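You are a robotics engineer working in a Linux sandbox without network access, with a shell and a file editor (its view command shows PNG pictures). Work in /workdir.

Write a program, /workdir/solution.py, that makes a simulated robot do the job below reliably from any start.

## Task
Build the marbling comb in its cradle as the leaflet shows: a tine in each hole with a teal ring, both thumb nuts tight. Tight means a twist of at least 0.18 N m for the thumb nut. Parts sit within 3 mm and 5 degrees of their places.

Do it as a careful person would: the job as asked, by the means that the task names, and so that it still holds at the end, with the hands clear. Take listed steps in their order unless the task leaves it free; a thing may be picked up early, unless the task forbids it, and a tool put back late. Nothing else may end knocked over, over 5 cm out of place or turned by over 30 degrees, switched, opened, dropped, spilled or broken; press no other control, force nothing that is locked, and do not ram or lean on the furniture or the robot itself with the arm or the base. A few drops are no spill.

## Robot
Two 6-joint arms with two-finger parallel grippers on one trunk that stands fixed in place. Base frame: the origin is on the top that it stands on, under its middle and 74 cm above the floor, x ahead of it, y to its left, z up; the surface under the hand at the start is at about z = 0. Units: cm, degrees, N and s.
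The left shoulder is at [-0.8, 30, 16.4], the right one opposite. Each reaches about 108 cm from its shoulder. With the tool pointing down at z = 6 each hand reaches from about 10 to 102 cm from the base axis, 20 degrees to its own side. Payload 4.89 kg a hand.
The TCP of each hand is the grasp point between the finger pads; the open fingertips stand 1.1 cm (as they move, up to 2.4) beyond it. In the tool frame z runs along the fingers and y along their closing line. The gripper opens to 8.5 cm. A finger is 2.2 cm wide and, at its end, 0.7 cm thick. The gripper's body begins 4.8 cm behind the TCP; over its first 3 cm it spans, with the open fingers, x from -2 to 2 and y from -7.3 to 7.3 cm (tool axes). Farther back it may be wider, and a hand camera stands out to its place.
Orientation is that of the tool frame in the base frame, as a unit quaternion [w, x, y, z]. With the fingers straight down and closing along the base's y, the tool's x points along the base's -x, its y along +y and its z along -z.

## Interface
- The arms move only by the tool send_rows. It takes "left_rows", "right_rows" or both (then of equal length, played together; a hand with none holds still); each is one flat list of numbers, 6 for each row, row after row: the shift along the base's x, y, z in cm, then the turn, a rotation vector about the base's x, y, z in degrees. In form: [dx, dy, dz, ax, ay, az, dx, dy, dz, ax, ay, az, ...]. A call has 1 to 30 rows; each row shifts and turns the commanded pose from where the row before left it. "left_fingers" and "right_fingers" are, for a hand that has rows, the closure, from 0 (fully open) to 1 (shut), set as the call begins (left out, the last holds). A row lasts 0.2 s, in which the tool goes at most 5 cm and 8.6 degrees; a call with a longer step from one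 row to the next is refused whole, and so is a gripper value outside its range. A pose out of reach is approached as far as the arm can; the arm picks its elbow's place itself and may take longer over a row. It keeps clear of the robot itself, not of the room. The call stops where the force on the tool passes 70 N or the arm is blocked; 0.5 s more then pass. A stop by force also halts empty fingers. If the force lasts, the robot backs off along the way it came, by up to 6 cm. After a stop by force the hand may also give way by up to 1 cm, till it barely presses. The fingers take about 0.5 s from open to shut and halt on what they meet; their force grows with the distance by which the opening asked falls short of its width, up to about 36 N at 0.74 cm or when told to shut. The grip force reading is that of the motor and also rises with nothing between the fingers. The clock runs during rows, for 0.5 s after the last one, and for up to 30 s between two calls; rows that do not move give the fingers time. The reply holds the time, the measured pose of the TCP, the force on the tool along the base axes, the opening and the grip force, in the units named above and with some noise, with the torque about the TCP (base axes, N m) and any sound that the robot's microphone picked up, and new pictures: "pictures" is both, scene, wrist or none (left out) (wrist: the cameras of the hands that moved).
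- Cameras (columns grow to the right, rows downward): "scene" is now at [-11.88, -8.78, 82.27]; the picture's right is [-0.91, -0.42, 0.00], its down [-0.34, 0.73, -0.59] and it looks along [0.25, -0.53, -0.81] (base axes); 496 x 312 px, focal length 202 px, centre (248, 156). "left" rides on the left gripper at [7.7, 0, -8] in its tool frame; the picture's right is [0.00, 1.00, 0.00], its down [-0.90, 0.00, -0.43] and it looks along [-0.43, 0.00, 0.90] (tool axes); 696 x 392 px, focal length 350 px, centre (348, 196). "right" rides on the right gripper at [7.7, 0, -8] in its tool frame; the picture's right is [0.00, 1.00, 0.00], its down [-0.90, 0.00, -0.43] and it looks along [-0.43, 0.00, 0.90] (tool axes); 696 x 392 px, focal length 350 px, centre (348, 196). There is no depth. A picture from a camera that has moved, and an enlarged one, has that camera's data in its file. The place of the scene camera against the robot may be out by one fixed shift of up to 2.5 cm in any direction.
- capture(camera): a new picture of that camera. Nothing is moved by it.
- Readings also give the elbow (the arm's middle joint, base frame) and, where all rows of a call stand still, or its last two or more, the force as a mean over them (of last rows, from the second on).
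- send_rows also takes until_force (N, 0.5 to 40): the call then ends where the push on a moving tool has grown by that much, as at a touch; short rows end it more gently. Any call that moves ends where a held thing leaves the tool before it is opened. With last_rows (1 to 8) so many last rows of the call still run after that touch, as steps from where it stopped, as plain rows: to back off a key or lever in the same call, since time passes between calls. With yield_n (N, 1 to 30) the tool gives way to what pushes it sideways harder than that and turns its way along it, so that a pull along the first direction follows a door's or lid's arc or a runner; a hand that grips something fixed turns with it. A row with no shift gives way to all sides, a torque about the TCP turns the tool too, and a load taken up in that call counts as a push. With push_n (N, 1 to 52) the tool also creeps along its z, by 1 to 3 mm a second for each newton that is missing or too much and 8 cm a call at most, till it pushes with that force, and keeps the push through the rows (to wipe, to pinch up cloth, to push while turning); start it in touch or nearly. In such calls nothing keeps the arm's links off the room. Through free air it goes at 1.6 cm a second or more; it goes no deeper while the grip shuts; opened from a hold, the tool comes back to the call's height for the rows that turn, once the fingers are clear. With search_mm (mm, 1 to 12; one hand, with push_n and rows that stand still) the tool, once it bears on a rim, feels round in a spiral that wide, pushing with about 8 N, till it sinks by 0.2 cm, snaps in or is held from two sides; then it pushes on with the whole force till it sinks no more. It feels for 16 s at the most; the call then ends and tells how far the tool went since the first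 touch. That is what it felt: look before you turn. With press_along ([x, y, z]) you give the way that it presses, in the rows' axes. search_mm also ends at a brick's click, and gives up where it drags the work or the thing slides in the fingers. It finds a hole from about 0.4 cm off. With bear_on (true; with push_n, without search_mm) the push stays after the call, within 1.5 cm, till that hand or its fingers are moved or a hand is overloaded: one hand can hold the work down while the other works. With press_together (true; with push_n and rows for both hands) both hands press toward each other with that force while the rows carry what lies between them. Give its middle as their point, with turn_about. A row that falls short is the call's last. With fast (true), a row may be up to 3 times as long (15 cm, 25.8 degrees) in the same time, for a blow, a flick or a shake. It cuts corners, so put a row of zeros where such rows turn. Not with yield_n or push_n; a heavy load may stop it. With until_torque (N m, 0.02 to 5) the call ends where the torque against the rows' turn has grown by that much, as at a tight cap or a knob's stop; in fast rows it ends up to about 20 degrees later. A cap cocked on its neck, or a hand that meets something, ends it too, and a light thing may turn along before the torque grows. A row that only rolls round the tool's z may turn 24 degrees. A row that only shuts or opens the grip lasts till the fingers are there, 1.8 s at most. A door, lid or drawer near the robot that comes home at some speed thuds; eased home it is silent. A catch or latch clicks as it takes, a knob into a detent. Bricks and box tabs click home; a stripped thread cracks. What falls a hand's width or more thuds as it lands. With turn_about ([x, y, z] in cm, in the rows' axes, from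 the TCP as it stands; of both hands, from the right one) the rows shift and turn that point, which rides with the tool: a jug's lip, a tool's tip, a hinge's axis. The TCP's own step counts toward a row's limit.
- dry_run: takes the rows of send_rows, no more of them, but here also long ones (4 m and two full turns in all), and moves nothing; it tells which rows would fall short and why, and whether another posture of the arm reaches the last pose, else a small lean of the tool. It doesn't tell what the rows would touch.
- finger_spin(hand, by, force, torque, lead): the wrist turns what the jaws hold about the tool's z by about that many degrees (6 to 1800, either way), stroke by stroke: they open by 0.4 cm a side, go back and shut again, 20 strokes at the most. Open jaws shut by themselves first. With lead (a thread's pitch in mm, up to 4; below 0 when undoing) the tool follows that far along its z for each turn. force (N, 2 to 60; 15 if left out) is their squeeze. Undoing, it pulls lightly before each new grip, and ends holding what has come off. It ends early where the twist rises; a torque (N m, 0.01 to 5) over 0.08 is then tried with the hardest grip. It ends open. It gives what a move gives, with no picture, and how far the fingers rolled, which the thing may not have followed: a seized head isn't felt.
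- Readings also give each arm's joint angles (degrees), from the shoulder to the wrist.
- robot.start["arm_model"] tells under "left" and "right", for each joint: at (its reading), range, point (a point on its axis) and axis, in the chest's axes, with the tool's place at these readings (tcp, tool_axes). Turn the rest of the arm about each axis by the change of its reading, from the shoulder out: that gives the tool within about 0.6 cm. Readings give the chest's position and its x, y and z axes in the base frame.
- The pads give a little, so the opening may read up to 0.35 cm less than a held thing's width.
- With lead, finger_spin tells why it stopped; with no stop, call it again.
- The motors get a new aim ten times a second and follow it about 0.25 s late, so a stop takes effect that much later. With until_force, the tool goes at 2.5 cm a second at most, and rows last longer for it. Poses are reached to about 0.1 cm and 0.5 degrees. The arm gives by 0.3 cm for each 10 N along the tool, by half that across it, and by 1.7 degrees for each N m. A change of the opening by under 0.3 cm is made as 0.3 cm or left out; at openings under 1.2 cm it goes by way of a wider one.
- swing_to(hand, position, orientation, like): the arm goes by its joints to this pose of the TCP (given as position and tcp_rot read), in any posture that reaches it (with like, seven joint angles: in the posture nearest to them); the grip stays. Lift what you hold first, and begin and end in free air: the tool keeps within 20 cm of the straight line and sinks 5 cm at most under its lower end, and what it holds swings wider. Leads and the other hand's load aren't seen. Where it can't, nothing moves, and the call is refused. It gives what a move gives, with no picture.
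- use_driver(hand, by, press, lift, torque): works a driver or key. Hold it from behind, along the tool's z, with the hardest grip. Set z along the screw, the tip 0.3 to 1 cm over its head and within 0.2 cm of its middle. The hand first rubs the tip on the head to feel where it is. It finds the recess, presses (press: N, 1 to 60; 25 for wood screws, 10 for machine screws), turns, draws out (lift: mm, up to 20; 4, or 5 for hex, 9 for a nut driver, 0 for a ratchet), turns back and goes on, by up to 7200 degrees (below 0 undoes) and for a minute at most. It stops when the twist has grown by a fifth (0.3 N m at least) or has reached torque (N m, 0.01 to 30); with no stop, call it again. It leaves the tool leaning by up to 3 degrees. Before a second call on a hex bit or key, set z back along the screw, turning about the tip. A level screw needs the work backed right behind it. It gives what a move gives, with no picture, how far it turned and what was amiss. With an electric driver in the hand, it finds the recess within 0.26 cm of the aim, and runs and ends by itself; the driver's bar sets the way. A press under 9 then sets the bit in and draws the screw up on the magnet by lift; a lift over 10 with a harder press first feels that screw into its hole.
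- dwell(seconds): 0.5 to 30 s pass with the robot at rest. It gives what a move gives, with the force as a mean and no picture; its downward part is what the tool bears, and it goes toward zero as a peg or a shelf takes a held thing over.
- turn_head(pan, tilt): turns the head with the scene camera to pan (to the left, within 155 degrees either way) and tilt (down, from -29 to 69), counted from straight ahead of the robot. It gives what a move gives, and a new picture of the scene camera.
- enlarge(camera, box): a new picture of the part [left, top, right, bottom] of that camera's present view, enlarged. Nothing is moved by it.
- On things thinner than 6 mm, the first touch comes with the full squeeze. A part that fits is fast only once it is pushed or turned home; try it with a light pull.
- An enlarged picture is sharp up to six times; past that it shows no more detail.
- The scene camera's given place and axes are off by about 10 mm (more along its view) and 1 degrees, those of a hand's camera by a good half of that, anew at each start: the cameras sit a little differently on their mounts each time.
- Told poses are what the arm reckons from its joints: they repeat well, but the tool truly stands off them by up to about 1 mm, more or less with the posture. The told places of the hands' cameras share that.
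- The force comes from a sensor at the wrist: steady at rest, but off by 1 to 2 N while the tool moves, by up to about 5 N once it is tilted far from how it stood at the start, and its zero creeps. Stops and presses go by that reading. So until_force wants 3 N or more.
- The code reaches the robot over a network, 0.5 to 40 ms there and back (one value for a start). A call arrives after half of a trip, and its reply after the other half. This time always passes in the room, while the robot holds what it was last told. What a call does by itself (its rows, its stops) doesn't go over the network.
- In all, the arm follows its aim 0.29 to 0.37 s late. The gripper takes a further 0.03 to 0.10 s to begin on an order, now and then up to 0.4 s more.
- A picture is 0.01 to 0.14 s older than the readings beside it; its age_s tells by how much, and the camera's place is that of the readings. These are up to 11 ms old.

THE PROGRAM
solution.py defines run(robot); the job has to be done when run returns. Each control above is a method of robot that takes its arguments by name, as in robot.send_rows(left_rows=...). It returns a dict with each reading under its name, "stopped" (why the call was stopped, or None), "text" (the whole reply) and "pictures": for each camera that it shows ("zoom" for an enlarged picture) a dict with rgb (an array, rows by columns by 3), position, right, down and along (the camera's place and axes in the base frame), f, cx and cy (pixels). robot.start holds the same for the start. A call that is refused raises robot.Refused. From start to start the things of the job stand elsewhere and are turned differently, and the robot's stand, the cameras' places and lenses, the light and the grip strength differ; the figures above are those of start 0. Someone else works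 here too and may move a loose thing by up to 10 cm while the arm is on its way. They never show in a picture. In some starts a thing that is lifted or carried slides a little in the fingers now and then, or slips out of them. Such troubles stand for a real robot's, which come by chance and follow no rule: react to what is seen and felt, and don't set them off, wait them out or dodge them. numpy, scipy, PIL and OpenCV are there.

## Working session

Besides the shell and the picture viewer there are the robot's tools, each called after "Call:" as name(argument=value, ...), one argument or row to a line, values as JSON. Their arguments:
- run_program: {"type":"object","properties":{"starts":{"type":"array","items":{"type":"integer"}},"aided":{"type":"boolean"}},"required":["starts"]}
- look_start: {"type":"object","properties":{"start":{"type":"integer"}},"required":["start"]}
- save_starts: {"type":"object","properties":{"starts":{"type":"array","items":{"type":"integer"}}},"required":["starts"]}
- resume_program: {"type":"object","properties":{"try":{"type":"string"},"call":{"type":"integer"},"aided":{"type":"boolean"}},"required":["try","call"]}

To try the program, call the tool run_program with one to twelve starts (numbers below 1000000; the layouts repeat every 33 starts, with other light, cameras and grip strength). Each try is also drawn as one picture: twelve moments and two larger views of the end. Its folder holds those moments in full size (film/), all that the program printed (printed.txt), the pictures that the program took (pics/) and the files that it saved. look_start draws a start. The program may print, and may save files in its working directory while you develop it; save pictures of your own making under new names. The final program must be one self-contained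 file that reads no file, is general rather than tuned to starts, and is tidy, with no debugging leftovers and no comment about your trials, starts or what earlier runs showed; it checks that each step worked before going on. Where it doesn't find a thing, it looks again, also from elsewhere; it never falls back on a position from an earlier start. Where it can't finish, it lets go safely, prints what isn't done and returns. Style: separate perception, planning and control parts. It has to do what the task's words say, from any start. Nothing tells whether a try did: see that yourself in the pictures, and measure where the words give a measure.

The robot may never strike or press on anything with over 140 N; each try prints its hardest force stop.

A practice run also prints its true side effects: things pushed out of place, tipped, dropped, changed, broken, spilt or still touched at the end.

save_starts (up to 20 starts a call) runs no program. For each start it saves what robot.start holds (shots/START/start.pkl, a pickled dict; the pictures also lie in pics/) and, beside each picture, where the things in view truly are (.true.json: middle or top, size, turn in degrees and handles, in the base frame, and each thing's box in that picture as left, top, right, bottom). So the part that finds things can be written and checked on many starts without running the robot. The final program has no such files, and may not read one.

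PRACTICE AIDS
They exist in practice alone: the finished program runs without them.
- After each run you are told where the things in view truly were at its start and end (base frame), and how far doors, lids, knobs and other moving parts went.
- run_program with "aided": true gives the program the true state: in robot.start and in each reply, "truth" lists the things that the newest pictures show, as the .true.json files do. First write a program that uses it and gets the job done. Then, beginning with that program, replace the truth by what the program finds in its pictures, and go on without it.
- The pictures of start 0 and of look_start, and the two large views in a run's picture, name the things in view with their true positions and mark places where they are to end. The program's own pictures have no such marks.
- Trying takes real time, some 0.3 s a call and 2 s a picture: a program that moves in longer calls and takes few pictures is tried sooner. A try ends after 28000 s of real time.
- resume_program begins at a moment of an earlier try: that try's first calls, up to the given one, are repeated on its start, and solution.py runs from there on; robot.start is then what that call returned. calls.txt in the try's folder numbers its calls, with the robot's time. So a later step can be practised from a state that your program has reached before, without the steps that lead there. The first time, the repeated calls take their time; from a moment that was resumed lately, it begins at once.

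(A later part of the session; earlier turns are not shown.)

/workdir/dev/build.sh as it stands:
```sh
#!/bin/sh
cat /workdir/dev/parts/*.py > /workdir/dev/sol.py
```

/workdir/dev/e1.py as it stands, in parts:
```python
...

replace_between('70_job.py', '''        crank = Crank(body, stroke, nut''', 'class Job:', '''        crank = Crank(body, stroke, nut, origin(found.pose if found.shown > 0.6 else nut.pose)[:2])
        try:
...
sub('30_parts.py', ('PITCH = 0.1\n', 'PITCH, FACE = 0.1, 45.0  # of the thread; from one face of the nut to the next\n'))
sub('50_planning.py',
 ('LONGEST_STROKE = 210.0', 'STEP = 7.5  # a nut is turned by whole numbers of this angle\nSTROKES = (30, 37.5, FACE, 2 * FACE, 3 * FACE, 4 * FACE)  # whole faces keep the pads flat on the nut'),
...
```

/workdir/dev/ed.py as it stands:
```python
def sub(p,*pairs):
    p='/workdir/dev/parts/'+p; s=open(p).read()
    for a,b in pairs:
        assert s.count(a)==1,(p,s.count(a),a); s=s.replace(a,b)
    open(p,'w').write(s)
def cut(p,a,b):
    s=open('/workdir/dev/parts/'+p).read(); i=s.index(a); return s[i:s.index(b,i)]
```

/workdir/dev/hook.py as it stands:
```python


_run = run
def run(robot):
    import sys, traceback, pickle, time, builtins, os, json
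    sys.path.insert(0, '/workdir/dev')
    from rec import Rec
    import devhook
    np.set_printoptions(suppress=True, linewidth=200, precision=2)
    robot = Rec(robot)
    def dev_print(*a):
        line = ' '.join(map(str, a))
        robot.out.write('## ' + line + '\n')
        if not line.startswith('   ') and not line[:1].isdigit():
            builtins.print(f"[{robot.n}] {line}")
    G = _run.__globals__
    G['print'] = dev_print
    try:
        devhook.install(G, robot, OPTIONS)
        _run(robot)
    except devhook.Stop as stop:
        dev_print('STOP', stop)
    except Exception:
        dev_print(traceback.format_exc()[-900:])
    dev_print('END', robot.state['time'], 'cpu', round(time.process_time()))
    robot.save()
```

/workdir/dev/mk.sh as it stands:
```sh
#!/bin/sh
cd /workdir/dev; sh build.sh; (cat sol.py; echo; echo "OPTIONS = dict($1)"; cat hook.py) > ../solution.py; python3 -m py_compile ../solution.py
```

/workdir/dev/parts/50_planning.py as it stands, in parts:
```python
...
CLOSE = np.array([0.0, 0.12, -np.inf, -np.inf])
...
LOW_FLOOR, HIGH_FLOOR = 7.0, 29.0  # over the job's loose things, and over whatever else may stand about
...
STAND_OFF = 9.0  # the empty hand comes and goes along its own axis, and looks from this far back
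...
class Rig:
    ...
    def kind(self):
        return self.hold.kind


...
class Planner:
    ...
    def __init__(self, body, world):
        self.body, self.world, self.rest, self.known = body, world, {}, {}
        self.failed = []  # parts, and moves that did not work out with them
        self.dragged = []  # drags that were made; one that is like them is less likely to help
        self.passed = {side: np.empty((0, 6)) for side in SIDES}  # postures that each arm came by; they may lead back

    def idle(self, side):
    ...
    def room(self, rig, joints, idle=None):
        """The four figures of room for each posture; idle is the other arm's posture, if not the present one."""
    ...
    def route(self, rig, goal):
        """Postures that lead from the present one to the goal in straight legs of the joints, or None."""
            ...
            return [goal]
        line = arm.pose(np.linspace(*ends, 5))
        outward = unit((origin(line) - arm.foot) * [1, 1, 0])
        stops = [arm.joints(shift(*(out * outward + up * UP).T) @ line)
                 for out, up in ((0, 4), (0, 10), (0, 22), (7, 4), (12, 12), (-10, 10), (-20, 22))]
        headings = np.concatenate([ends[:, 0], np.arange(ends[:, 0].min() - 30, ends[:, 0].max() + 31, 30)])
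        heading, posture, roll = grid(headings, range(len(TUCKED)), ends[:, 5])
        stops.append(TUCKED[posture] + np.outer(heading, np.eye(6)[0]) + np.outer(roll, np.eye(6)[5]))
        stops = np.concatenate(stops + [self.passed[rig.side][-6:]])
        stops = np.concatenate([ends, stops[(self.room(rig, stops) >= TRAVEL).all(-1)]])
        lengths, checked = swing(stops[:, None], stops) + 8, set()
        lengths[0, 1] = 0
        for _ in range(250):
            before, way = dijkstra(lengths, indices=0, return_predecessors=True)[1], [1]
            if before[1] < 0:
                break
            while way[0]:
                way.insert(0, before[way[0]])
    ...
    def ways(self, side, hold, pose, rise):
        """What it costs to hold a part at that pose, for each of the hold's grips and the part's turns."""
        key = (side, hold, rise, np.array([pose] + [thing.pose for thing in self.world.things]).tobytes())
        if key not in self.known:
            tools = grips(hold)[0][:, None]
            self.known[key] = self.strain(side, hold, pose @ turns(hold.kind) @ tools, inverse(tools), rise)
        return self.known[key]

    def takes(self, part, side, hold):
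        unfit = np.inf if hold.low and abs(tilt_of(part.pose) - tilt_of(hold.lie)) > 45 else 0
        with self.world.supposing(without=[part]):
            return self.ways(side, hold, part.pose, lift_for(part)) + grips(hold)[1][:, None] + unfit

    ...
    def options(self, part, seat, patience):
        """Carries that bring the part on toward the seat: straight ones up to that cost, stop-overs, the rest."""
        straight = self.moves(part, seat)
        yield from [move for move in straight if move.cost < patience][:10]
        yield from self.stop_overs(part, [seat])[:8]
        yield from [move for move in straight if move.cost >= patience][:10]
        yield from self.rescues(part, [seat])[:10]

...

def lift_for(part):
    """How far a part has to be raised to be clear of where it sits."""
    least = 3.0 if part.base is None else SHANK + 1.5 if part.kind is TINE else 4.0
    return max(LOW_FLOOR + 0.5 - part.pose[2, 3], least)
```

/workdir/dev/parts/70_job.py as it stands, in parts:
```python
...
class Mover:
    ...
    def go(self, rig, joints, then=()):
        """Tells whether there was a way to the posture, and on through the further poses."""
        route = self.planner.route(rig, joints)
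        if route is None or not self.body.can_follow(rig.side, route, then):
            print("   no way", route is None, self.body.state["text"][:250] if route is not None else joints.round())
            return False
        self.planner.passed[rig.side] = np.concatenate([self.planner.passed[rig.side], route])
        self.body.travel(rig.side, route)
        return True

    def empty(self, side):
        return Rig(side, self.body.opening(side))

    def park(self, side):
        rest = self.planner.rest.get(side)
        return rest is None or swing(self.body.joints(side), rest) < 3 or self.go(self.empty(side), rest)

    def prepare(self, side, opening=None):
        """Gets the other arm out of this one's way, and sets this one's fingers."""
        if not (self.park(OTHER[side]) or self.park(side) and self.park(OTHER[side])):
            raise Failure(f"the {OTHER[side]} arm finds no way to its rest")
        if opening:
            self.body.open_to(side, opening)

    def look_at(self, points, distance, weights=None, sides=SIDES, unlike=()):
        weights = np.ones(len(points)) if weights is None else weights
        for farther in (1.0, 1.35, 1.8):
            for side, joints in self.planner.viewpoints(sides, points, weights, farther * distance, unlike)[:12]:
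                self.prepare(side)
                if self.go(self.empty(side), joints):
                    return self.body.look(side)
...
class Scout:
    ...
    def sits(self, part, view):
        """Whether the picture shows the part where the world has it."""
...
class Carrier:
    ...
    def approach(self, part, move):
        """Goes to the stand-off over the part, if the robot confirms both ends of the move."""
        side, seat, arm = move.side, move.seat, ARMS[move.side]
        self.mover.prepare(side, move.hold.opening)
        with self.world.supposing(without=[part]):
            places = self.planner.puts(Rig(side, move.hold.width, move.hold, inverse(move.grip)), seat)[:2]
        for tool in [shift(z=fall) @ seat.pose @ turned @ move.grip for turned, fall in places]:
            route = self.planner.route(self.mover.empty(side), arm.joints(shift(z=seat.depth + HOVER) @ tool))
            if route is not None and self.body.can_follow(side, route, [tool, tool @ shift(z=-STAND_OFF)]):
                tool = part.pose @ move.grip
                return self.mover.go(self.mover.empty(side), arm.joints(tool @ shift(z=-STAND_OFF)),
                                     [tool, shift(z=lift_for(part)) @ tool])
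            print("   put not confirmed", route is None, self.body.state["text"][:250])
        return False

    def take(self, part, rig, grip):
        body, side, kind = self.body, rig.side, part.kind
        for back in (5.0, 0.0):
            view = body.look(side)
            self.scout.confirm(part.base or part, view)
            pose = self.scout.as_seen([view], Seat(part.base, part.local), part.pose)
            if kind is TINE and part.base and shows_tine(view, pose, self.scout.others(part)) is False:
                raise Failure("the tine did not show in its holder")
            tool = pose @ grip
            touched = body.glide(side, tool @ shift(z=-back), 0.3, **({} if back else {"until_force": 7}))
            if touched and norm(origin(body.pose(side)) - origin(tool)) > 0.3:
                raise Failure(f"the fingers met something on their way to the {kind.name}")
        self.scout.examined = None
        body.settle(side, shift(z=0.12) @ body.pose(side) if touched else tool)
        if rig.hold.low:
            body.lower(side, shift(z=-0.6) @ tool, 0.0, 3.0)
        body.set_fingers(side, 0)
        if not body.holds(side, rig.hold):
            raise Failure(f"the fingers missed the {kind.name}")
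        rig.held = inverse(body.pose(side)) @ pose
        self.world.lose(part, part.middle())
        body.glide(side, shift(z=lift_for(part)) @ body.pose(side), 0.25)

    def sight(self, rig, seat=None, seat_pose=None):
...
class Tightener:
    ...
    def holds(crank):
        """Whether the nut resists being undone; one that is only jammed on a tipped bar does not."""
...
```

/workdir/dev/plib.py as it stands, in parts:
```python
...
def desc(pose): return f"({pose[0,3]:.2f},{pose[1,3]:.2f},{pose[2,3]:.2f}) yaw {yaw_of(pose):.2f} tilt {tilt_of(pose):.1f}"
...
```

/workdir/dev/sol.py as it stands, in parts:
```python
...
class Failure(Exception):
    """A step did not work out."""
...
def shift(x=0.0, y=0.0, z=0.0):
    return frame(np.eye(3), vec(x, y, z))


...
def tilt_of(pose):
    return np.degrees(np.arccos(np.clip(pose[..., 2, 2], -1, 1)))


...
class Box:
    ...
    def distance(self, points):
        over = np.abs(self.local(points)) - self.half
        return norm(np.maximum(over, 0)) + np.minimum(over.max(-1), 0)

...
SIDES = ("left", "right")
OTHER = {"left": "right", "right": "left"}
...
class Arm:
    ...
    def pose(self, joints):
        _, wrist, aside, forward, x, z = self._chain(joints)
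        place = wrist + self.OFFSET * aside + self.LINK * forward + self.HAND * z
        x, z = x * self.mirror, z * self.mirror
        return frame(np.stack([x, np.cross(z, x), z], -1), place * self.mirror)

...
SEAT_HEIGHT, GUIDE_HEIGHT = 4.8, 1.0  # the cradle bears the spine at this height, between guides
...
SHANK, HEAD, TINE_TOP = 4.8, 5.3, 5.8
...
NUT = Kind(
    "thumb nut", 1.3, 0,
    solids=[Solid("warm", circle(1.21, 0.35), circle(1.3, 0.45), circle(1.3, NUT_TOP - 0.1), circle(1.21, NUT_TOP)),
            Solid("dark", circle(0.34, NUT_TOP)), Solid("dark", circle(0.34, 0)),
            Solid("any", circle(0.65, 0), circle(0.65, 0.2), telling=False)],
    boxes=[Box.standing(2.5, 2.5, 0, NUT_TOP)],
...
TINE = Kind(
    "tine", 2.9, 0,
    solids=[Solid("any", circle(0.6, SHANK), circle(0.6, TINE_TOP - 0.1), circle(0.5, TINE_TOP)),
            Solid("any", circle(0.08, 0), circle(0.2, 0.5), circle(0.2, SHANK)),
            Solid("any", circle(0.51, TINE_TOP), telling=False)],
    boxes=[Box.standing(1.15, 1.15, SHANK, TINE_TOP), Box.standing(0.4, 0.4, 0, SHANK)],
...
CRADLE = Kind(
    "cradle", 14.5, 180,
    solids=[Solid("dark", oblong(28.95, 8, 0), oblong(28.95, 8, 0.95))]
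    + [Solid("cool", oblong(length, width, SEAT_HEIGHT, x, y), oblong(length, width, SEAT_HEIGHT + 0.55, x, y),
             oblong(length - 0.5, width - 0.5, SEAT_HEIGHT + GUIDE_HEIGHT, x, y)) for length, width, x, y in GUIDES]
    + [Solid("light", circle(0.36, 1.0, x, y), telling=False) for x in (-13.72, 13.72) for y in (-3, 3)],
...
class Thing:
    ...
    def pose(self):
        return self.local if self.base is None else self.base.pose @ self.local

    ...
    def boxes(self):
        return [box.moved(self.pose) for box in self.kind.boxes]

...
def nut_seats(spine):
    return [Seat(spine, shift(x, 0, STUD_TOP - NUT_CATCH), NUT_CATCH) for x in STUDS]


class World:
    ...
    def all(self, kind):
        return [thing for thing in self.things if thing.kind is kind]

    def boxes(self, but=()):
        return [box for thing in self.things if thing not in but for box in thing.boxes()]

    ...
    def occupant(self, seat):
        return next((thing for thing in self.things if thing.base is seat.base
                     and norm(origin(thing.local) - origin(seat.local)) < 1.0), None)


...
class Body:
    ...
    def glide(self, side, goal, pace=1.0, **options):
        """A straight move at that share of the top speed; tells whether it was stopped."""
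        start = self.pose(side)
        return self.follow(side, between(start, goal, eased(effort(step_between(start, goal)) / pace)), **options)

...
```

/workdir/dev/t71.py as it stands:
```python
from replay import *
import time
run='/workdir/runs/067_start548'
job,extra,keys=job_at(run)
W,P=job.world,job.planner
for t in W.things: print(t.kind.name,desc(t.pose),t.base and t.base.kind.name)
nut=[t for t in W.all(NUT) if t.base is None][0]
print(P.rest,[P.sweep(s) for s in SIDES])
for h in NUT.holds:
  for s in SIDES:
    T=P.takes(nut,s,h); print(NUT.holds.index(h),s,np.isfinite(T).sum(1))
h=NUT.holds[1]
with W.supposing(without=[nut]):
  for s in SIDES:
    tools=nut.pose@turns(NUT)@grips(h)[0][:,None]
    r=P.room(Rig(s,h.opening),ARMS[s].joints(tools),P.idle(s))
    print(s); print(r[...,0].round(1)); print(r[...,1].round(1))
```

```bash
cd /workdir/dev; grep -n "class Box" -A32 parts/10_geometry.py; sed -n 230,342p parts/30_parts.py
```

```text
176:class Box:
177-    """A block with its middle at pose and the given half sizes."""
178-
179-    pose: np.ndarray
180-    half: np.ndarray
181-
182-    @classmethod
183-    def standing(cls, length, width, bottom, top, x=0.0, y=0.0):
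184-        return cls(shift(x, y, (bottom + top) / 2), np.array([length, width, top - bottom]) / 2)
185-
186-    def moved(self, pose):
187-        return Box(pose @ self.pose, self.half)
188-
189-    def local(self, points):
190-        return (points - origin(self.pose)) @ self.pose[:3, :3]
191-
192-    def distance(self, points):
193-        over = np.abs(self.local(points)) - self.half
194-        return norm(np.maximum(over, 0)) + np.minimum(over.max(-1), 0)
195-
196-    def blocks(self, eye, points):
197-        """Whether the block lies between the eye and each point."""
198-        start = self.local(eye)
199-        way = self.local(points) - start + 1e-9
200-        near, far = (-self.half - start) / way, (self.half - start) / way
201-        enter, leave = np.minimum(near, far).max(-1), np.maximum(near, far).min(-1)
202-        return (enter < leave) & (leave > 0) & (enter < 1)
203-
204-
    solids=[Solid("paper", on_board((-21, 0.7), (21, 0.7), (21, 30.7), (-21, 30.7)), telling=False),
            Solid("dark", on_board((5.8, 5.1), (19.6, 5.1), (19.6, 8.9), (5.8, 8.9))),
            Solid("dark", on_board((-9.4, 7), (2.8, 4), (4.3, 6.3), (3, 8.9), (-0.1, 10.2), (-4.8, 11.1), (-8, 10.6))),
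            Solid("dark", on_board((-19.6, 20.6), (-11.5, 18.7), (-10.6, 20.3), (-11.4, 21.4), (-19, 22.8)),
                  telling=False)],
    boxes=[Box.standing(42, 30.7, -4, 0, y=15.35).moved(BOARD), Box.standing(42, 10.6, 0, 15, y=4.4)],
    marks=[Marks("ink", on_board((10, 7), (15, 7), (6.8, 7), (18.6, 7), (12.5, 5.9), (12.5, 8.1), (-7.5, 7.4),
                                 (-4, 6.7), (1.5, 5.4), (-2.5, 9.5), (-18.3, 21.2), (-15, 20.4), (-12, 20)), 1.0),
           Marks("ink", on_board((8, 3), (13, 3), (18, 3), (8, 11), (13, 11), (18, 11), (-7, 4), (-2, 3), (2, 12),
                                 (-5, 13), (-11, 8), (-17, 17), (-12, 16.5), (-14, 24), (3, 16), (12, 16)), -1.0)],
    chance=0.6)


@dataclass(eq=False)
class Thing:
    """Something on the table; it moves along with the thing that it sits in."""

    kind: Kind
    local: np.ndarray
    base: "Thing" = None

    @property
    def pose(self):
        return self.local if self.base is None else self.base.pose @ self.local

    def put(self, pose):
        self.local = pose if self.base is None else inverse(self.base.pose) @ pose

    def boxes(self):
        return [box.moved(self.pose) for box in self.kind.boxes]

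    def middle(self):
        return self.kind.middle(self.pose)


@dataclass
class Seat:
    """A place for a part: in a base or, without one, on the table."""

    base: Thing
    local: np.ndarray
    depth: float = 0.0  # how far the part sinks into it
    falls: tuple = (0.0,)  # the last of that way, which it may go by itself where the fingers have no room
    cost: float = 0.0  # of lying so close to other things

    @property
    def pose(self):
        return self.local if self.base is None else self.base.pose @ self.local


def holder_seats(holder):
    return [Seat(holder, shift(x, y, HOLDER_FLOOR), HOLDER_TOP - HOLDER_FLOOR, (0.15, 0.45))
            for x, y in HOLDER_HOLES]


def spine_seat(cradle):
    return Seat(cradle, shift(z=SEAT_HEIGHT), GUIDE_HEIGHT)


def tine_seats(spine, holes):
    return [Seat(spine, shift(x, y, SPINE_TOP - SHANK), SHANK, (0.45, 0.95, 1.35)) for x, y in holes]


def bar_seat(spine):
    return Seat(spine, shift(z=BAR_SEAT), STUD_TOP - BAR_SEAT)


def nut_seats(spine):
    return [Seat(spine, shift(x, 0, STUD_TOP - NUT_CATCH), NUT_CATCH) for x in STUDS]


class World:
    """What is known to stand on the table."""

    def __init__(self):
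        self.things = []
        self.lost = {}  # things that are not where they were, and near which point they were last
        self.bare = ()  # points, 1 cm apart, at which nothing unknown stands: among the things, and also round them

    def all(self, kind):
        return [thing for thing in self.things if thing.kind is kind]

    def boxes(self, but=()):
        return [box for thing in self.things if thing not in but for box in thing.boxes()]

    def lose(self, thing, near):
        self.things = [other for other in self.things if other is not thing]
        self.lost[thing] = near

    def place(self, thing, base, local):
        thing.base, thing.local = base, local
        self.lost.pop(thing, None)
        if thing not in self.things:
            self.things.append(thing)

    @contextmanager
    def supposing(self, without=(), added=()):
        things = self.things
        self.things = [thing for thing in things if thing not in without] + list(added)
        try:
            yield
        finally:
            self.things = things

    def supposing_built(self, parts):
        """The world with these parts in the place of those of their kinds."""
        return self.supposing([thing for part in parts for thing in self.all(part.kind)], parts)

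    def occupant(self, seat):
        return next((thing for thing in self.things if thing.base is seat.base
                     and norm(origin(thing.local) - origin(seat.local)) < 1.0), None)
```

```bash
cd /workdir/dev; python3 - <<'E'
from ed import *
sub('50_planning.py',
('''        self.passed = {side: np.empty((0, 6)) for side in SIDES}  # postures that each arm came by; they may lead back
''','''        self.trail = []  # arms, and postures that they came by; those may lead back
'''),
('''        stops = np.concatenate(stops + [self.passed[rig.side][-6:]])
''','''        stops = np.vstack(stops + [joints for side, joints in self.trail if side == rig.side][-6:])
'''),
('''self.ways(side, hold, part.pose, lift_for(part))''','''self.ways(side, hold, part.pose, self.way_out(part)[0])'''),
('''    def takes(self, part, side, hold):
''','''    def way_out(self, part):
        """How far the hand raises a part, and how far it then draws back if that has fallen into the cradle."""
        middle, plate = part.middle(), self.world.all(CRADLE)[0].boxes()[0]
        if not (part.base or part.kind.period) and middle[2] < SEAT_HEIGHT and plate.distance(middle * [1, 1, 0]) < 0.1:
            return 0.3, STAND_OFF
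        least = 3.0 if part.base is None else SHANK + 1.5 if part.kind is TINE else 4.0
        return max(LOW_FLOOR + 0.5 - part.pose[2, 3], least), 0.0

    def takes(self, part, side, hold):
'''),
('''

def lift_for(part):
    """How far a part has to be raised to be clear of where it sits."""
    least = 3.0 if part.base is None else SHANK + 1.5 if part.kind is TINE else 4.0
    return max(LOW_FLOOR + 0.5 - part.pose[2, 3], least)
''',''))
sub('70_job.py',
('''        self.planner.passed[rig.side] = np.concatenate([self.planner.passed[rig.side], route])
''','''        self.planner.trail += [(rig.side, stop) for stop in [self.body.joints(rig.side)] + route[:-1]]
'''),
('''        """Gets the other arm out of this one's way, and sets this one's fingers."""
        if not (self.park(OTHER[side]) or self.park(side) and self.park(OTHER[side])):
            raise Failure(f"the {OTHER[side]} arm finds no way to its rest")
''','''        """Gets the other arm out of this one's way, and sets this one's fingers.

        Arms that have boxed each other in first go back the way that they came.
        """
        trail = self.planner.trail[-8:]
        while not (self.park(OTHER[side]) or self.park(side) and self.park(OTHER[side])):
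            if not trail:
                raise Failure(f"the {OTHER[side]} arm finds no way to its rest")
            back, joints = trail.pop()
            if (self.planner.room(self.empty(back), joints) >= CLOSE + 1).all():
                self.go(self.empty(back), joints)
'''),
('''[tool, shift(z=lift_for(part)) @ tool])''','''[tool, shift(z=self.planner.way_out(part)[0]) @ tool])'''),
('''        body.glide(side, shift(z=lift_for(part)) @ body.pose(side), 0.25)
''','''        rise, back = self.planner.way_out(part)
        body.glide(side, shift(z=rise) @ body.pose(side), 0.25)
        if back:
            body.glide(side, body.pose(side) @ shift(z=-back), 0.25)
'''))
E
sh build.sh; cat >> t71.py <<'E'
t=time.time()
for m in list(P.options(nut,nut_seats(job.spine)[0] if not W.occupant(nut_seats(job.spine)[0]) else nut_seats(job.spine)[1],8))[:5]: print(m.cost,m.side,NUT.holds.index(m.hold),desc(m.seat.pose),tilt_of(nut.pose@m.grip))
print(time.time()-t)
E
python3 t71.py | grep -v "^ *\[" | tail -15
```

```text
{'left': array([  0., -15., 100.,  85.,  90.,   0.]), 'right': array([120., -15., 100.,  85.,  90.,   0.])} [(np.float64(-183.0), np.float64(183.0)), (np.float64(-33.0), np.float64(183.0))]
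0 left [0 0 0 0 0 0 0]
0 right [0 0 0 0 0 0 0]
1 left [0 0 0 0 0 0 0 0 0 0 1 1 1 1 0 0]
1 right [0 0 0 0 0 0 1 1 1 1 3 3 3 3 0 0]
2 left [0 0 0 0 0 0 0 0 0 0 0 0 0 0 0 0 0 0 0 0 0 0 0 0 0 0 0 0 0 0 0 0 0 0 0 0 0 0 0 0 0 0 0 0 1 0 0 0]
2 right [0 0 0 0 0 0 0 0 0 0 0 0 0 0 0 0 0 0 0 0 0 0 0 0 0 0 0 0 0 0 0 0 0 0 0 0 0 0 0 0 0 0 0 0 3 0 0 0]
left
right
7.985571495030715 right 1 (32.00,2.87,1.30) yaw -90.00 tilt 90.0 148.1639196817352
7.985571495030726 right 1 (32.00,2.87,1.30) yaw -90.00 tilt 90.0 148.16391968173517
8.01044387113695 right 1 (30.75,-1.56,1.30) yaw -150.00 tilt 90.0 148.16391968173517
8.010443871136962 right 1 (30.75,-1.56,1.30) yaw -150.00 tilt 90.0 148.1639196817352
8.30108560351644 right 1 (30.43,-3.25,1.30) yaw -120.00 tilt 90.0 148.16391968173517
130.83146452903748
```

```bash
cd /workdir/dev; sh mk.sh "extra='/workdir/dev/x_resume.py',runs='067_start548'"; grep -n "^60[3-6]" ../runs/067_start548/calls.txt | cut -c1-100
```

```text
603:603 892.6 s capture
604:604 892.7 s enlarge
605:605 903.6 s dry_run
606:606 908.5 s send_rows
```

Call:
resume_program(
  try="067_start548",
  call=604,
)

```text
start 548: the program ran to its end; ended at 1812 s after 484 calls; force stops 0; side effects: none; picture: runs/068_start548/film.png
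truly, at the start (base frame, cm): comb spine middle [32.4, -43.6, 2.4], turned -102.0 degrees; comb handle bar middle [22.3, -67.4, 1.8], turned 179.0 degrees; thumb nut middle [34.9, -23.5, 0.7], turned -92.0 degrees; thumb nut middle [37.9, -63.6, 0.7], turned -23.0 degrees; comb leaflet middle [50.0, -35.6, 13.3], turned -90.0 degrees; tine holder middle [23.5, -15.0, 1.4], turned -57.0 degrees; tine holder middle [16.2, -78.9, 1.4], turned -112.0 degrees; walnut bow tie middle [17.5, 9.5, 0.7], turned 4.0 degrees
truly, at the end (base frame, cm): comb spine middle [20.5, -41.0, 7.2], turned -90.0 degrees; comb handle bar middle [20.6, -41.0, 9.0], turned -90.0 degrees; thumb nut middle [20.4, -51.4, 9.1], turned 144.0 degrees; thumb nut middle [20.5, -30.6, 9.1], turned 3.0 degrees; frame leaflet middle [51.9, 45.0, 13.3], turned -90.0 degrees; short frame bar middle [23.0, 27.1, 0.9], turned 3.0 degrees
[0] resume (np.float64(0.06999999999999744), '/workdir/runs/067_start548/snaps.pkl', (604, 'carry'))
[484] The comb is built and both nuts are tight.
[484] END 1811.7 cpu 233
```

```bash
cd /workdir/dev; grep "##" ../runs/068_start548/trace.txt | cut -c1-200 | head -90
```

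```text
## resume (np.float64(0.06999999999999744), '/workdir/runs/067_start548/snaps.pkl', (604, 'carry'))
## 940 carry thumb nut right 1 8.0 [ 23.5 -41.8   2.4] [32.   2.9  1.3]
##    refit thumb nut 0.92 0.66 [-0.09  0.07  0.   -0.   -0.    0.  ]
##    refit thumb nut 0.89 0.66 [-0.02  0.01  0.    0.    0.    0.  ]
##    lowered 0.0 0.0 -0.07 [ 0.   1.2 -0.6]
##    refit thumb nut 1.0 0.65 [ 0.47  0.28 -0.   -0.    0.    0.1 ]
##    lies [ 0.47  0.28 -0.   -0.    0.    0.1 ]
## 983 carry thumb nut left 0 4.1 [32.5  3.1  1.3] [ 20.5 -51.3   9. ]
##    refit thumb nut 1.0 0.79 [ 0.05 -0.07 -0.    0.    0.    0.37]
##    refit thumb nut 0.96 0.79 [ 0.    0.01 -0.    0.   -0.   -0.69]
##    held 0.85 0.65 [ 0.07  0.03 -0.03 -0.03  1.41  0.02]
##    held 0.97 0.65 [-0.22  0.07  0.25  0.04 -1.08 -0.03]
##    base 1.0 0.05 [ 0.04 -0.07  0.   -0.01  0.03 -0.  ]
##    held 0.97 0.72 [ 0.05  0.03 -0.03  0.04  0.23 -0.04]
##    base 1.0 0.06 [ 0.   -0.01 -0.    0.02  0.01  0.07]
##    lowered 0.0 0.0 -0.03 [ 3.3 -3.1  4.5]
##    base 1.0 0.12 [ 0.03 -0.05  0.01 -0.06  0.   -0.17]
##    seated 1.0 0.76 [-0.02 -0.03 -0.07  0.37 -0.17  0.  ] [-0.02 -0.03 -0.07]
## 1014 screw left 180.0 2.0
##    nut 0.96 [-0.02  0.02  0.01 -0.07 -0.   -0.  ]
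## 1229 screw left 45.0 7.9
##    nut 0.99 [ 0.09 -0.01 -0.01  0.04 -0.02  0.  ]
##    idle [-0.14 -0.18 -0.14 -0.11 -0.21 -0.18 -0.23 -0.2  -0.13 -0.19 -0.13 -0.17]
##    steps [ 0.01 -0.01 -0.06 -0.01  0.06  0.11] [2.41, 2.41, 2.41, 2.41, 2.41, 2.41, 2.41]
##    steps [ 0.02  0.01 -0.02  0.06  0.09  0.12] [2.41, 2.41, 2.41, 2.41, 2.41, 2.41, 2.41]
##    steps [-0.03 -0.    0.06  0.03  0.05  0.04] [2.41, 2.41, 2.41, 2.41, 2.41, 2.41, 2.41]
##    steps [0.04 0.02 0.05 0.1  0.08 0.21] [2.41, 2.41, 2.41, 2.41, 2.41, 2.41, 2.41]
##    wound [0.15] [2.41, 2.41]
## 1664 screw left 180.0 2.0
##    nut 0.96 [-0.03 -0.07  0.04 -0.08  0.04  0.  ]
##    idle [-0.    0.03  0.01  0.03  0.01  0.   -0.01 -0.01  0.02  0.01 -0.    0.01]
##    steps [0.02 0.01 0.07 0.06 0.07 0.12] [2.41, 2.41, 2.41, 2.41, 2.41, 2.41, 2.41]
##    steps [0.04 0.1  0.1  0.18 0.16 0.16] [2.41, 2.41, 2.41, 2.41, 2.41, 2.41, 2.41]
##    steps [0.21 0.23 0.26 0.27 0.32 0.36] [2.41, 2.41, 2.41, 2.41, 2.41, 2.41, 2.41]
##    wound [0.36 0.37] [2.44, 2.44, 2.44]
##    holds [ 0.   -0.21 -0.25] [2.57, 2.57, 2.57]
##    wound [0.33 0.4  0.42] [2.44, 2.41, 2.44, 2.44]
## 1756 screw left 45.0 7.9
##    nut 0.95 [ 0.03  0.    0.05  0.04 -0.05  0.  ]
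##    idle [-0.17 -0.2  -0.19 -0.19 -0.17 -0.18 -0.19 -0.16 -0.2  -0.13 -0.14 -0.18]
##    wound [0.42 0.34 0.32] [2.44, 2.44, 2.51, 2.57]
##    holds [ 0.   -0.33 -0.3 ] [2.48, 2.51, 2.57]
##    wound [0.54 0.45 0.36] [2.44, 2.44, 2.51, 2.57]
##    base 0.98 0.36 [-0.02 -0.03 -0.06 -0.06  0.03 -0.14]
##    seated 0.64 0.67 [-0.02 -0.   -0.1  -0.2  -2.45  0.14] [ 0.   -0.   -0.07 -0.04 -0.   -0.13]
##    base 0.98 0.36 [ 0.01 -0.03 -0.06 -0.01  0.03 -0.16]
##    seated 0.72 0.79 [ 0.02 -0.02  0.07  0.06  0.15  0.  ] [ 0.02 -0.02  0.07]
##    base 0.98 0.36 [-0.04 -0.02 -0.05 -0.13  0.03 -0.1 ]
##    seated 0.86 0.78 [-0.01 -0.02  0.02  0.06 -0.09 -0.  ] [-0.01 -0.02  0.02]
## The comb is built and both nuts are tight.
## END 1811.7 cpu 233
```

```bash
cd /workdir/dev; sh mk.sh ""; df -h /workdir | tail -1; du -sh ../runs
```

```text
/dev/vda        252G  4.1G   78G   5% /
2.4G	../runs
```

Call:
run_program(
  starts=[543,561,564,567,570,573,576,579,582,585,588,591],
)

```text
start 543: the program ran to its end; ended at 1846 s after 1101 calls; force stops 0; side effects: none; picture: runs/069_start543/film.png
truly, at the start (base frame, cm): comb spine middle [30.7, -31.5, 2.4], turned 90.0 degrees; comb tine middle [22.7, -5.1, 3.3], turned -110.0 degrees; comb tine middle [21.2, -8.8, 3.3], turned -110.0 degrees; comb tine middle [19.7, -12.5, 3.3], turned -110.0 degrees; comb tine middle [28.0, -64.8, 3.3], turned -85.0 degrees; comb tine middle [28.4, -68.8, 3.3], turned -85.0 degrees; comb tine middle [28.9, -72.8, 3.3], turned -85.0 degrees; comb handle bar middle [22.5, -55.3, 1.8], turned -170.0 degrees; thumb nut middle [30.0, -15.3, 0.7], turned -131.0 degrees; thumb nut middle [35.7, -63.7, 0.7], turned -166.0 degrees; comb leaflet middle [54.9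, -29.3, 13.3], turned -81.0 degrees; tine holder middle [21.1, -8.8, 1.4], turned -112.0 degrees; walnut bow tie middle [34.0, 14.5, 0.7], turned 8.0 degrees; tine holder middle [28.5, -68.8, 1.4], turned -83.0 degrees; walnut bow tie middle [28.5, 14.5, 0.7], turned 3.0 degrees
truly, at the end (base frame, cm): comb spine middle [20.5, -36.0, 7.2], turned 90.0 degrees; comb handle bar middle [20.5, -36.0, 9.0], turned -90.0 degrees; thumb nut middle [20.5, -46.4, 9.1], turned -136.0 degrees; thumb nut middle [20.5, -25.6, 9.1], turned 169.0 degrees; walnut bow tie middle [34.0, 14.5, 0.7], turned 8.0 degrees; walnut bow tie middle [28.5, 14.5, 0.7], turned 3.0 degrees; short frame bar middle [23.0, 24.1, 0.9], turned -3.0 degrees; walnut bow tie middle [23.0, 14.5, 0.7], turned -6.0 degrees
[861] A step failed, as a nut does not hold.
[1101] The comb is built and both nuts are tight.
[1101] END 1846.2 cpu 110

start 561: the program ran to its end; ended at 1803 s after 1079 calls; force stops 0; side effects: none; picture: runs/069_start561/film.png
truly, at the start (base frame, cm): comb spine middle [26.2, -26.3, 2.4], turned 168.0 degrees; comb tine middle [33.4, -75.9, 3.3], turned -83.0 degrees; comb tine middle [33.9, -79.9, 3.3], turned -83.0 degrees; comb tine middle [34.6, -83.9, 3.3], turned -83.0 degrees; comb handle bar middle [21.6, -65.6, 1.8], turned -2.0 degrees; thumb nut middle [35.7, -46.0, 0.7], turned -63.0 degrees; thumb nut middle [14.5, -72.8, 0.7], turned -162.0 degrees; tine holder middle [34.0, -79.9, 1.4], turned -81.0 degrees; tine holder middle [20.1, -9.6, 1.4], turned -127.0 degrees; short frame bar middle [23.0, 14.1, 0.9], turned -3.0 degrees; short frame bar middle [23.0, 22.1, 0.9], turned 3.0 degrees
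truly, at the end (base frame, cm): comb spine middle [20.5, -46.0, 7.2], turned -90.0 degrees; comb handle bar middle [20.5, -46.0, 9.0], turned -90.0 degrees; thumb nut middle [20.5, -56.4, 9.1], turned -31.0 degrees; thumb nut middle [20.5, -35.6, 9.1], turned 171.0 degrees; frame leaflet middle [51.9, 40.0, 13.3], turned -90.0 degrees; short frame bar middle [23.0, 22.1, 0.9], turned 3.0 degrees; short frame bar middle [23.0, 14.1, 0.9], turned -3.0 degrees
[49] Trying again, as the part slipped from the right hand.
[525] Trying again, as the part slipped from the left hand.
[1079] The comb is built and both nuts are tight.
[1079] END 1803.2 cpu 294

start 564: the program ran to its end; ended at 1636 s after 1086 calls; force stops 0; side effects: none; picture: runs/069_start564/film.png
truly, at the start (base frame, cm): comb spine middle [33.5, -31.0, 2.4], turned 91.0 degrees; comb tine middle [22.6, -14.9, 3.3], turned -80.0 degrees; comb tine middle [21.0, -81.2, 3.3], turned -124.0 degrees; comb handle bar middle [15.0, -60.6, 1.8], turned -37.0 degrees; thumb nut middle [35.8, -2.3, 0.7], turned 101.0 degrees; thumb nut middle [41.5, -79.7, 0.7], turned -145.0 degrees; comb leaflet middle [53.6, -53.4, 13.3], turned -90.0 degrees; walnut bow tie middle [34.0, 9.5, 0.7], turned 8.0 degrees; walnut bow tie middle [28.5, 9.5, 0.7], turned 3.0 degrees; tine holder middle [22.5, -14.9, 1.4], turned -82.0 degrees; walnut bow tie middle [23.0, 9.5, 0.7], turned -6.0 degrees; short frame bar middle [23.0, 19.1, 0.9], turned -3.0 degrees
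truly, at the end (base frame, cm): comb spine middle [20.5, -41.0, 7.2], turned 90.0 degrees; comb handle bar middle [20.6, -40.9, 9.0], turned 90.0 degrees; thumb nut middle [20.5, -30.6, 9.1], turned 124.0 degrees; thumb nut middle [20.5, -51.4, 9.1], turned 42.0 degrees; walnut bow tie middle [34.0, 9.5, 0.7], turned 8.0 degrees; short frame bar middle [23.0, 19.1, 0.9], turned -3.0 degrees; walnut bow tie middle [28.5, 9.5, 0.7], turned 3.0 degrees
[175] Trying again, as the part slipped from the right hand.
[1086] The comb is built and both nuts are tight.
[1086] END 1636.1 cpu 147

start 567: the program ran to its end; ended at 1520 s after 906 calls; force stops 0; side effects: none; picture: runs/069_start567/film.png
truly, at the start (base frame, cm): comb spine middle [14.9, -19.6, 2.4], turned -173.0 degrees; comb handle bar middle [37.7, -46.3, 1.8], turned 97.0 degrees; thumb nut middle [39.6, -28.4, 0.7], turned 120.0 degrees; thumb nut middle [27.5, -76.3, 0.7], turned -172.0 degrees; comb leaflet middle [54.5, -36.8, 13.3], turned -93.0 degrees; tine holder middle [23.3, -5.5, 1.4], turned -123.0 degrees
truly, at the end (base frame, cm): comb spine middle [20.5, -41.0, 7.2], turned -90.0 degrees; comb handle bar middle [20.5, -41.0, 9.0], turned 89.0 degrees; thumb nut middle [20.4, -51.4, 9.1], turned -1.0 degrees; thumb nut middle [20.5, -30.6, 9.1], turned -163.0 degrees; frame leaflet middle [51.9, 45.0, 13.3], turned -90.0 degrees; walnut bow tie middle [34.0, 9.5, 0.7], turned 8.0 degrees; walnut bow tie middle [28.5, 9.5, 0.7], turned 3.0 degrees
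[906] The comb is built and both nuts are tight.
[906] END 1519.8 cpu 120

start 570: the program ran to its end; ended at 1652 s after 1007 calls; force stops 0; side effects: none; picture: runs/069_start570/film.png
truly, at the start (base frame, cm): comb spine middle [14.1, -22.6, 2.4], turned 30.0 degrees; comb handle bar middle [27.0, -59.1, 1.8], turned -148.0 degrees; thumb nut middle [30.4, -36.4, 0.7], turned -126.0 degrees; thumb nut middle [22.0, -74.8, 0.7], turned 68.0 degrees; tine holder middle [25.2, -5.8, 1.4], turned -115.0 degrees; walnut bow tie middle [34.0, 9.5, 0.7], turned 8.0 degrees; walnut bow tie middle [28.5, 9.5, 0.7], turned 3.0 degrees; tine holder middle [13.6, -77.0, 1.4], turned -70.0 degrees; short frame bar middle [23.0, 19.1, 0.9], turned -3.0 degrees
truly, at the end (base frame, cm): comb spine middle [20.5, -41.0, 7.2], turned 90.0 degrees; comb handle bar middle [20.5, -40.9, 9.0], turned -91.0 degrees; thumb nut middle [20.4, -51.4, 9.1], turned -101.0 degrees; thumb nut middle [20.5, -30.6, 9.1], turned 36.0 degrees; frame leaflet middle [51.9, 45.0, 13.3], turned -90.0 degrees; short frame bar middle [23.0, 27.1, 0.9], turned 3.0 degrees; short frame bar middle [23.0, 19.1, 0.9], turned -3.0 degrees
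[492] Trying again, as the part slipped from the left hand.
[515] Trying again, as the part slipped from the left hand.
[1007] The comb is built and both nuts are tight.
[1007] END 1651.7 cpu 161

start 573: the program ran to its end; ended at 1572 s after 974 calls; force stops 0; side effects: none; picture: runs/069_start573/film.png
truly, at the start (base frame, cm): comb spine middle [28.8, -20.8, 2.4], turned 101.0 degrees; comb tine middle [17.3, 1.0, 3.3], turned -108.0 degrees; comb tine middle [14.5, -6.5, 3.3], turned -108.0 degrees; comb handle bar middle [36.5, -51.7, 1.8], turned -94.0 degrees; thumb nut middle [37.8, -12.3, 0.7], turned -57.0 degrees; thumb nut middle [25.2, -72.0, 0.7], turned 162.0 degrees; walnut bow tie middle [34.0, 9.5, 0.7], turned 8.0 degrees; walnut bow tie middle [28.5, 9.5, 0.7], turned 3.0 degrees; walnut bow tie middle [23.0, 9.5, 0.7], turned -6.0 degrees; tine holder middle [15.8, -2.7, 1.4], turned -110.0 degrees; tine holder middle [15.6, -73.2, 1.4], turned -76.0 degrees; walnut bow tie middle [17.5, 9.5, 0.7], turned 4.0 degrees; short frame bar middle [23.0, 19.1, 0.9], turned -3.0 degrees
truly, at the end (base frame, cm): comb spine middle [20.5, -41.0, 7.2], turned 90.0 degrees; comb handle bar middle [20.5, -41.0, 9.0], turned -90.0 degrees; thumb nut middle [20.4, -51.4, 9.1], turned 102.0 degrees; thumb nut middle [20.5, -30.6, 9.1], turned -117.0 degrees; frame leaflet middle [51.9, 45.0, 13.3], turned -90.0 degrees
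[974] The comb is built and both nuts are tight.
[974] END 1572.5 cpu 108

start 576: the program ran to its end; ended at 1712 s after 954 calls; force stops 0; side effects: none; picture: runs/069_start576/film.png
truly, at the start (base frame, cm): comb spine middle [30.7, -31.5, 2.4], turned 90.0 degrees; comb tine middle [28.0, -64.8, 3.3], turned -85.0 degrees; comb tine middle [28.4, -68.8, 3.3], turned -85.0 degrees; comb tine middle [28.9, -72.8, 3.3], turned -85.0 degrees; comb handle bar middle [22.5, -55.3, 1.8], turned -170.0 degrees; thumb nut middle [30.0, -15.3, 0.7], turned -131.0 degrees; thumb nut middle [35.7, -63.7, 0.7], turned -166.0 degrees; tine holder middle [21.1, -8.8, 1.4], turned -112.0 degrees; walnut bow tie middle [34.0, 14.5, 0.7], turned 8.0 degrees; comb leaflet middle [54.9, -29.3, 13.3], turned -81.0 degrees; walnut bow tie middle [28.5, 14.5, 0.7], turned 3.0 degrees; tine holder middle [28.5, -68.8, 1.4], turned -83.0 degrees; short frame bar middle [23.0, 24.1, 0.9], turned -3.0 degrees
truly, at the end (base frame, cm): comb spine middle [20.5, -36.0, 7.2], turned 90.0 degrees; comb handle bar middle [20.5, -35.9, 9.0], turned -90.0 degrees; thumb nut middle [20.4, -46.4, 9.1], turned -155.0 degrees; thumb nut middle [20.5, -25.6, 9.0], turned 33.0 degrees; frame leaflet middle [51.9, 50.0, 13.3], turned -90.0 degrees; short frame bar middle [23.0, 32.1, 0.9], turned 3.0 degrees; short frame bar middle [23.0, 24.1, 0.9], turned -3.0 degrees
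[41] Trying again, as the part slipped from the right hand.
[368] Trying again, as the part slipped from the right hand.
[954] The comb is built and both nuts are tight.
[954] END 1711.8 cpu 188

start 579: the program ran to its end; ended at 1850 s after 1156 calls; force stops 0; side effects: floater leaflet was pushed out of place; picture: runs/069_start579/film.png
truly, at the start (base frame, cm): comb spine middle [13.7, -20.2, 2.4], turned 16.0 degrees; comb tine middle [25.9, -73.3, 3.3], turned -75.0 degrees; comb tine middle [27.1, -77.1, 3.3], turned -75.0 degrees; comb handle bar middle [25.9, -60.3, 1.8], turned 13.0 degrees; thumb nut middle [30.3, -41.1, 0.7], turned 55.0 degrees; thumb nut middle [17.1, -75.3, 0.7], turned -138.0 degrees; comb leaflet middle [56.2, -45.3, 13.3], turned -95.0 degrees; tine holder middle [25.9, -73.3, 1.4], turned -73.0 degrees; tine holder middle [18.8, -6.4, 1.4], turned -88.0 degrees
truly, at the end (base frame, cm): comb spine middle [20.5, -41.0, 7.2], turned 90.0 degrees; comb handle bar middle [20.5, -41.0, 9.0], turned 90.0 degrees; thumb nut middle [20.5, -51.4, 9.1], turned -84.0 degrees; thumb nut middle [20.5, -30.6, 9.1], turned -147.0 degrees; frame leaflet middle [54.6, 55.6, 13.3], turned -79.0 degrees; short frame bar middle [23.0, 27.1, 0.9], turned 3.0 degrees; short frame bar middle [23.0, 19.1, 0.9], turned -3.0 degrees
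[315] Trying again, as the part slipped from the left hand.
[629] Trying again, as the part slipped from the left hand.
[1156] The comb is built and both nuts are tight.
[1156] END 1849.8 cpu 389

start 582: the program ran to its end; ended at 1945 s after 1105 calls; force stops 0; side effects: none; picture: runs/069_start582/film.png
truly, at the start (base frame, cm): comb spine middle [23.5, -18.3, 2.4], turned 179.0 degrees; comb tine middle [33.9, -71.0, 3.3], turned -112.0 degrees; thumb nut middle [15.5, 2.1, 0.7], turned 29.0 degrees; thumb nut middle [21.1, -81.8, 0.7], turned 64.0 degrees; comb leaflet middle [48.0, -36.0, 13.3], turned -87.0 degrees; tine holder middle [32.5, -74.8, 1.4], turned -110.0 degrees; walnut bow tie middle [34.0, 9.5, 0.7], turned 8.0 degrees; tine holder middle [26.3, -6.6, 1.4], turned -88.0 degrees; walnut bow tie middle [28.5, 9.5, 0.7], turned 3.0 degrees
truly, at the end (base frame, cm): comb spine middle [20.5, -41.0, 7.2], turned -90.0 degrees; comb handle bar middle [20.5, -40.9, 9.0], turned -90.0 degrees; thumb nut middle [20.5, -51.4, 9.1], turned 102.0 degrees; thumb nut middle [20.5, -30.6, 9.1], turned -171.0 degrees; frame leaflet middle [51.9, 45.0, 13.3], turned -90.0 degrees; short frame bar middle [23.0, 27.1, 0.9], turned 3.0 degrees; walnut bow tie middle [34.0, 9.5, 0.7], turned 8.0 degrees; short frame bar middle [23.0, 19.1, 0.9], turned -3.0 degrees; walnut bow tie middle [28.5, 9.5, 0.7], turned 3.0 degrees
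[52] A step failed, as not all parts were found.
[103] A step failed, as not all parts were found.
[167] Trying again, as the thumb nut is not where it was.
[382] Trying again, as the tine holder is not where it was.
[625] Trying again, as the part slipped from the left hand.
[1105] The comb is built and both nuts are tight.
[1105] END 1945.1 cpu 312

start 585: the program ran to its end; ended at 1992 s after 1232 calls; force stops 0; side effects: none; picture: runs/069_start585/film.png
truly, at the start (base frame, cm): comb handle bar middle [17.9, -63.8, 1.8], turned 2.0 degrees; thumb nut middle [44.5, -13.6, 0.7], turned 128.0 degrees; thumb nut middle [35.5, -47.3, 0.7], turned -118.0 degrees; tine holder middle [15.8, -78.2, 1.4], turned -111.0 degrees
truly, at the end (base frame, cm): comb spine middle [20.5, -41.0, 7.2], turned -90.0 degrees; comb handle bar middle [20.5, -41.0, 9.0], turned -90.0 degrees; thumb nut middle [20.5, -30.6, 9.1], turned 66.0 degrees; thumb nut middle [20.4, -51.4, 9.1], turned 176.0 degrees; frame leaflet middle [51.9, 45.0, 13.3], turned -90.0 degrees
[933] A step failed, as a nut does not hold.
[1232] The comb is built and both nuts are tight.
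[1232] END 1992.3 cpu 131

start 588: the program ran to its end; ended at 677 s after 463 calls; force stops 0; side effects: none; picture: runs/069_start588/film.png
truly, at the start (base frame, cm): comb spine middle [32.5, -39.0, 2.4], turned 88.0 degrees; comb tine middle [30.3, -74.6, 3.3], turned -66.0 degrees; comb tine middle [32.0, -78.3, 3.3], turned -66.0 degrees; comb tine middle [33.8, -81.9, 3.3], turned -66.0 degrees; comb handle bar middle [29.5, -63.1, 1.8], turned -7.0 degrees; thumb nut middle [38.1, -7.3, 0.7], turned 101.0 degrees; thumb nut middle [39.8, -40.0, 0.7], turned -64.0 degrees; comb leaflet middle [54.8, -51.6, 13.3], turned -93.0 degrees; tine holder middle [32.1, -78.3, 1.4], turned -64.0 degrees; walnut bow tie middle [34.0, 9.5, 0.7], turned 8.0 degrees; walnut bow tie middle [28.5, 9.5, 0.7], turned 3.0 degrees; tine holder middle [17.7, -7.2, 1.4], turned -130.0 degrees
truly, at the end (base frame, cm): comb spine middle [20.6, -41.0, 7.2], turned 90.0 degrees; comb tine middle [21.5, -42.5, 4.3], turned 74.0 degrees; comb tine middle [19.7, -33.5, 4.3], turned -151.0 degrees; comb tine middle [21.5, -36.5, 4.3], turned 151.0 degrees; comb tine middle [19.6, -39.5, 4.3], turned -47.0 degrees; comb tine middle [19.7, -45.5, 4.3], turned -61.0 degrees; comb tine middle [21.4, -48.5, 4.3], turned -146.0 degrees; comb handle bar middle [29.5, -63.1, 1.8], turned -7.0 degrees; thumb nut middle [38.1, -7.3, 0.7], turned 101.0 degrees; thumb nut middle [39.8, -40.0, 0.7], turned -64.0 degrees; frame leaflet middle [51.9, 45.0, 13.3], turned -90.0 degrees; short frame bar middle [23.0, 27.1, 0.9], turned 3.0 degrees; walnut bow tie middle [34.0, 9.5, 0.7], turned 8.0 degrees; short frame bar middle [23.0, 19.1, 0.9], turned -3.0 degrees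; walnut bow tie middle [28.5, 9.5, 0.7], turned 3.0 degrees
[427] Trying again, as the handle bar is not where it was.
[461] A step failed, as no hand can carry the handle bar.
[461] A step failed, as no hand can carry the handle bar.
[461] A step failed, as no hand can carry the handle bar.
[461] A step failed, as no hand can carry the handle bar.
[463] Not done: lay the handle bar, start the nuts, tighten the nuts.
[463] END 677.3 cpu 140

start 591: the program ran to its end; ended at 1657 s after 992 calls; force stops 0; side effects: none; picture: runs/069_start591/film.png
truly, at the start (base frame, cm): comb spine middle [28.7, -21.6, 2.4], turned -22.0 degrees; comb tine middle [24.1, -3.2, 3.3], turned -56.0 degrees; comb tine middle [26.2, -6.6, 3.3], turned -56.0 degrees; comb tine middle [28.3, -10.0, 3.3], turned -56.0 degrees; comb tine middle [30.6, -72.4, 3.3], turned -112.0 degrees; comb tine middle [29.1, -76.2, 3.3], turned -112.0 degrees; comb tine middle [27.8, -80.0, 3.3], turned -112.0 degrees; comb handle bar middle [29.8, -56.3, 1.8], turned -117.0 degrees; thumb nut middle [40.2, -7.2, 0.7], turned -149.0 degrees; tine holder middle [29.2, -76.2, 1.4], turned -110.0 degrees; walnut bow tie middle [34.0, 9.5, 0.7], turned 8.0 degrees; tine holder middle [26.2, -6.6, 1.4], turned -58.0 degrees; walnut bow tie middle [28.5, 9.5, 0.7], turned 3.0 degrees
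truly, at the end (base frame, cm): comb spine middle [20.5, -41.0, 7.2], turned -90.0 degrees; comb handle bar middle [20.6, -41.1, 9.0], turned -90.0 degrees; thumb nut middle [20.5, -30.6, 9.1], turned 134.0 degrees; thumb nut middle [20.4, -51.4, 9.1], turned 14.0 degrees; frame leaflet middle [51.9, 45.0, 13.3], turned -90.0 degrees; walnut bow tie middle [34.0, 9.5, 0.7], turned 8.0 degrees; walnut bow tie middle [28.5, 9.5, 0.7], turned 3.0 degrees
[389] Trying again, as the handle bar is not where it was.
[992] The comb is built and both nuts are tight.
[992] END 1657.2 cpu 145
```

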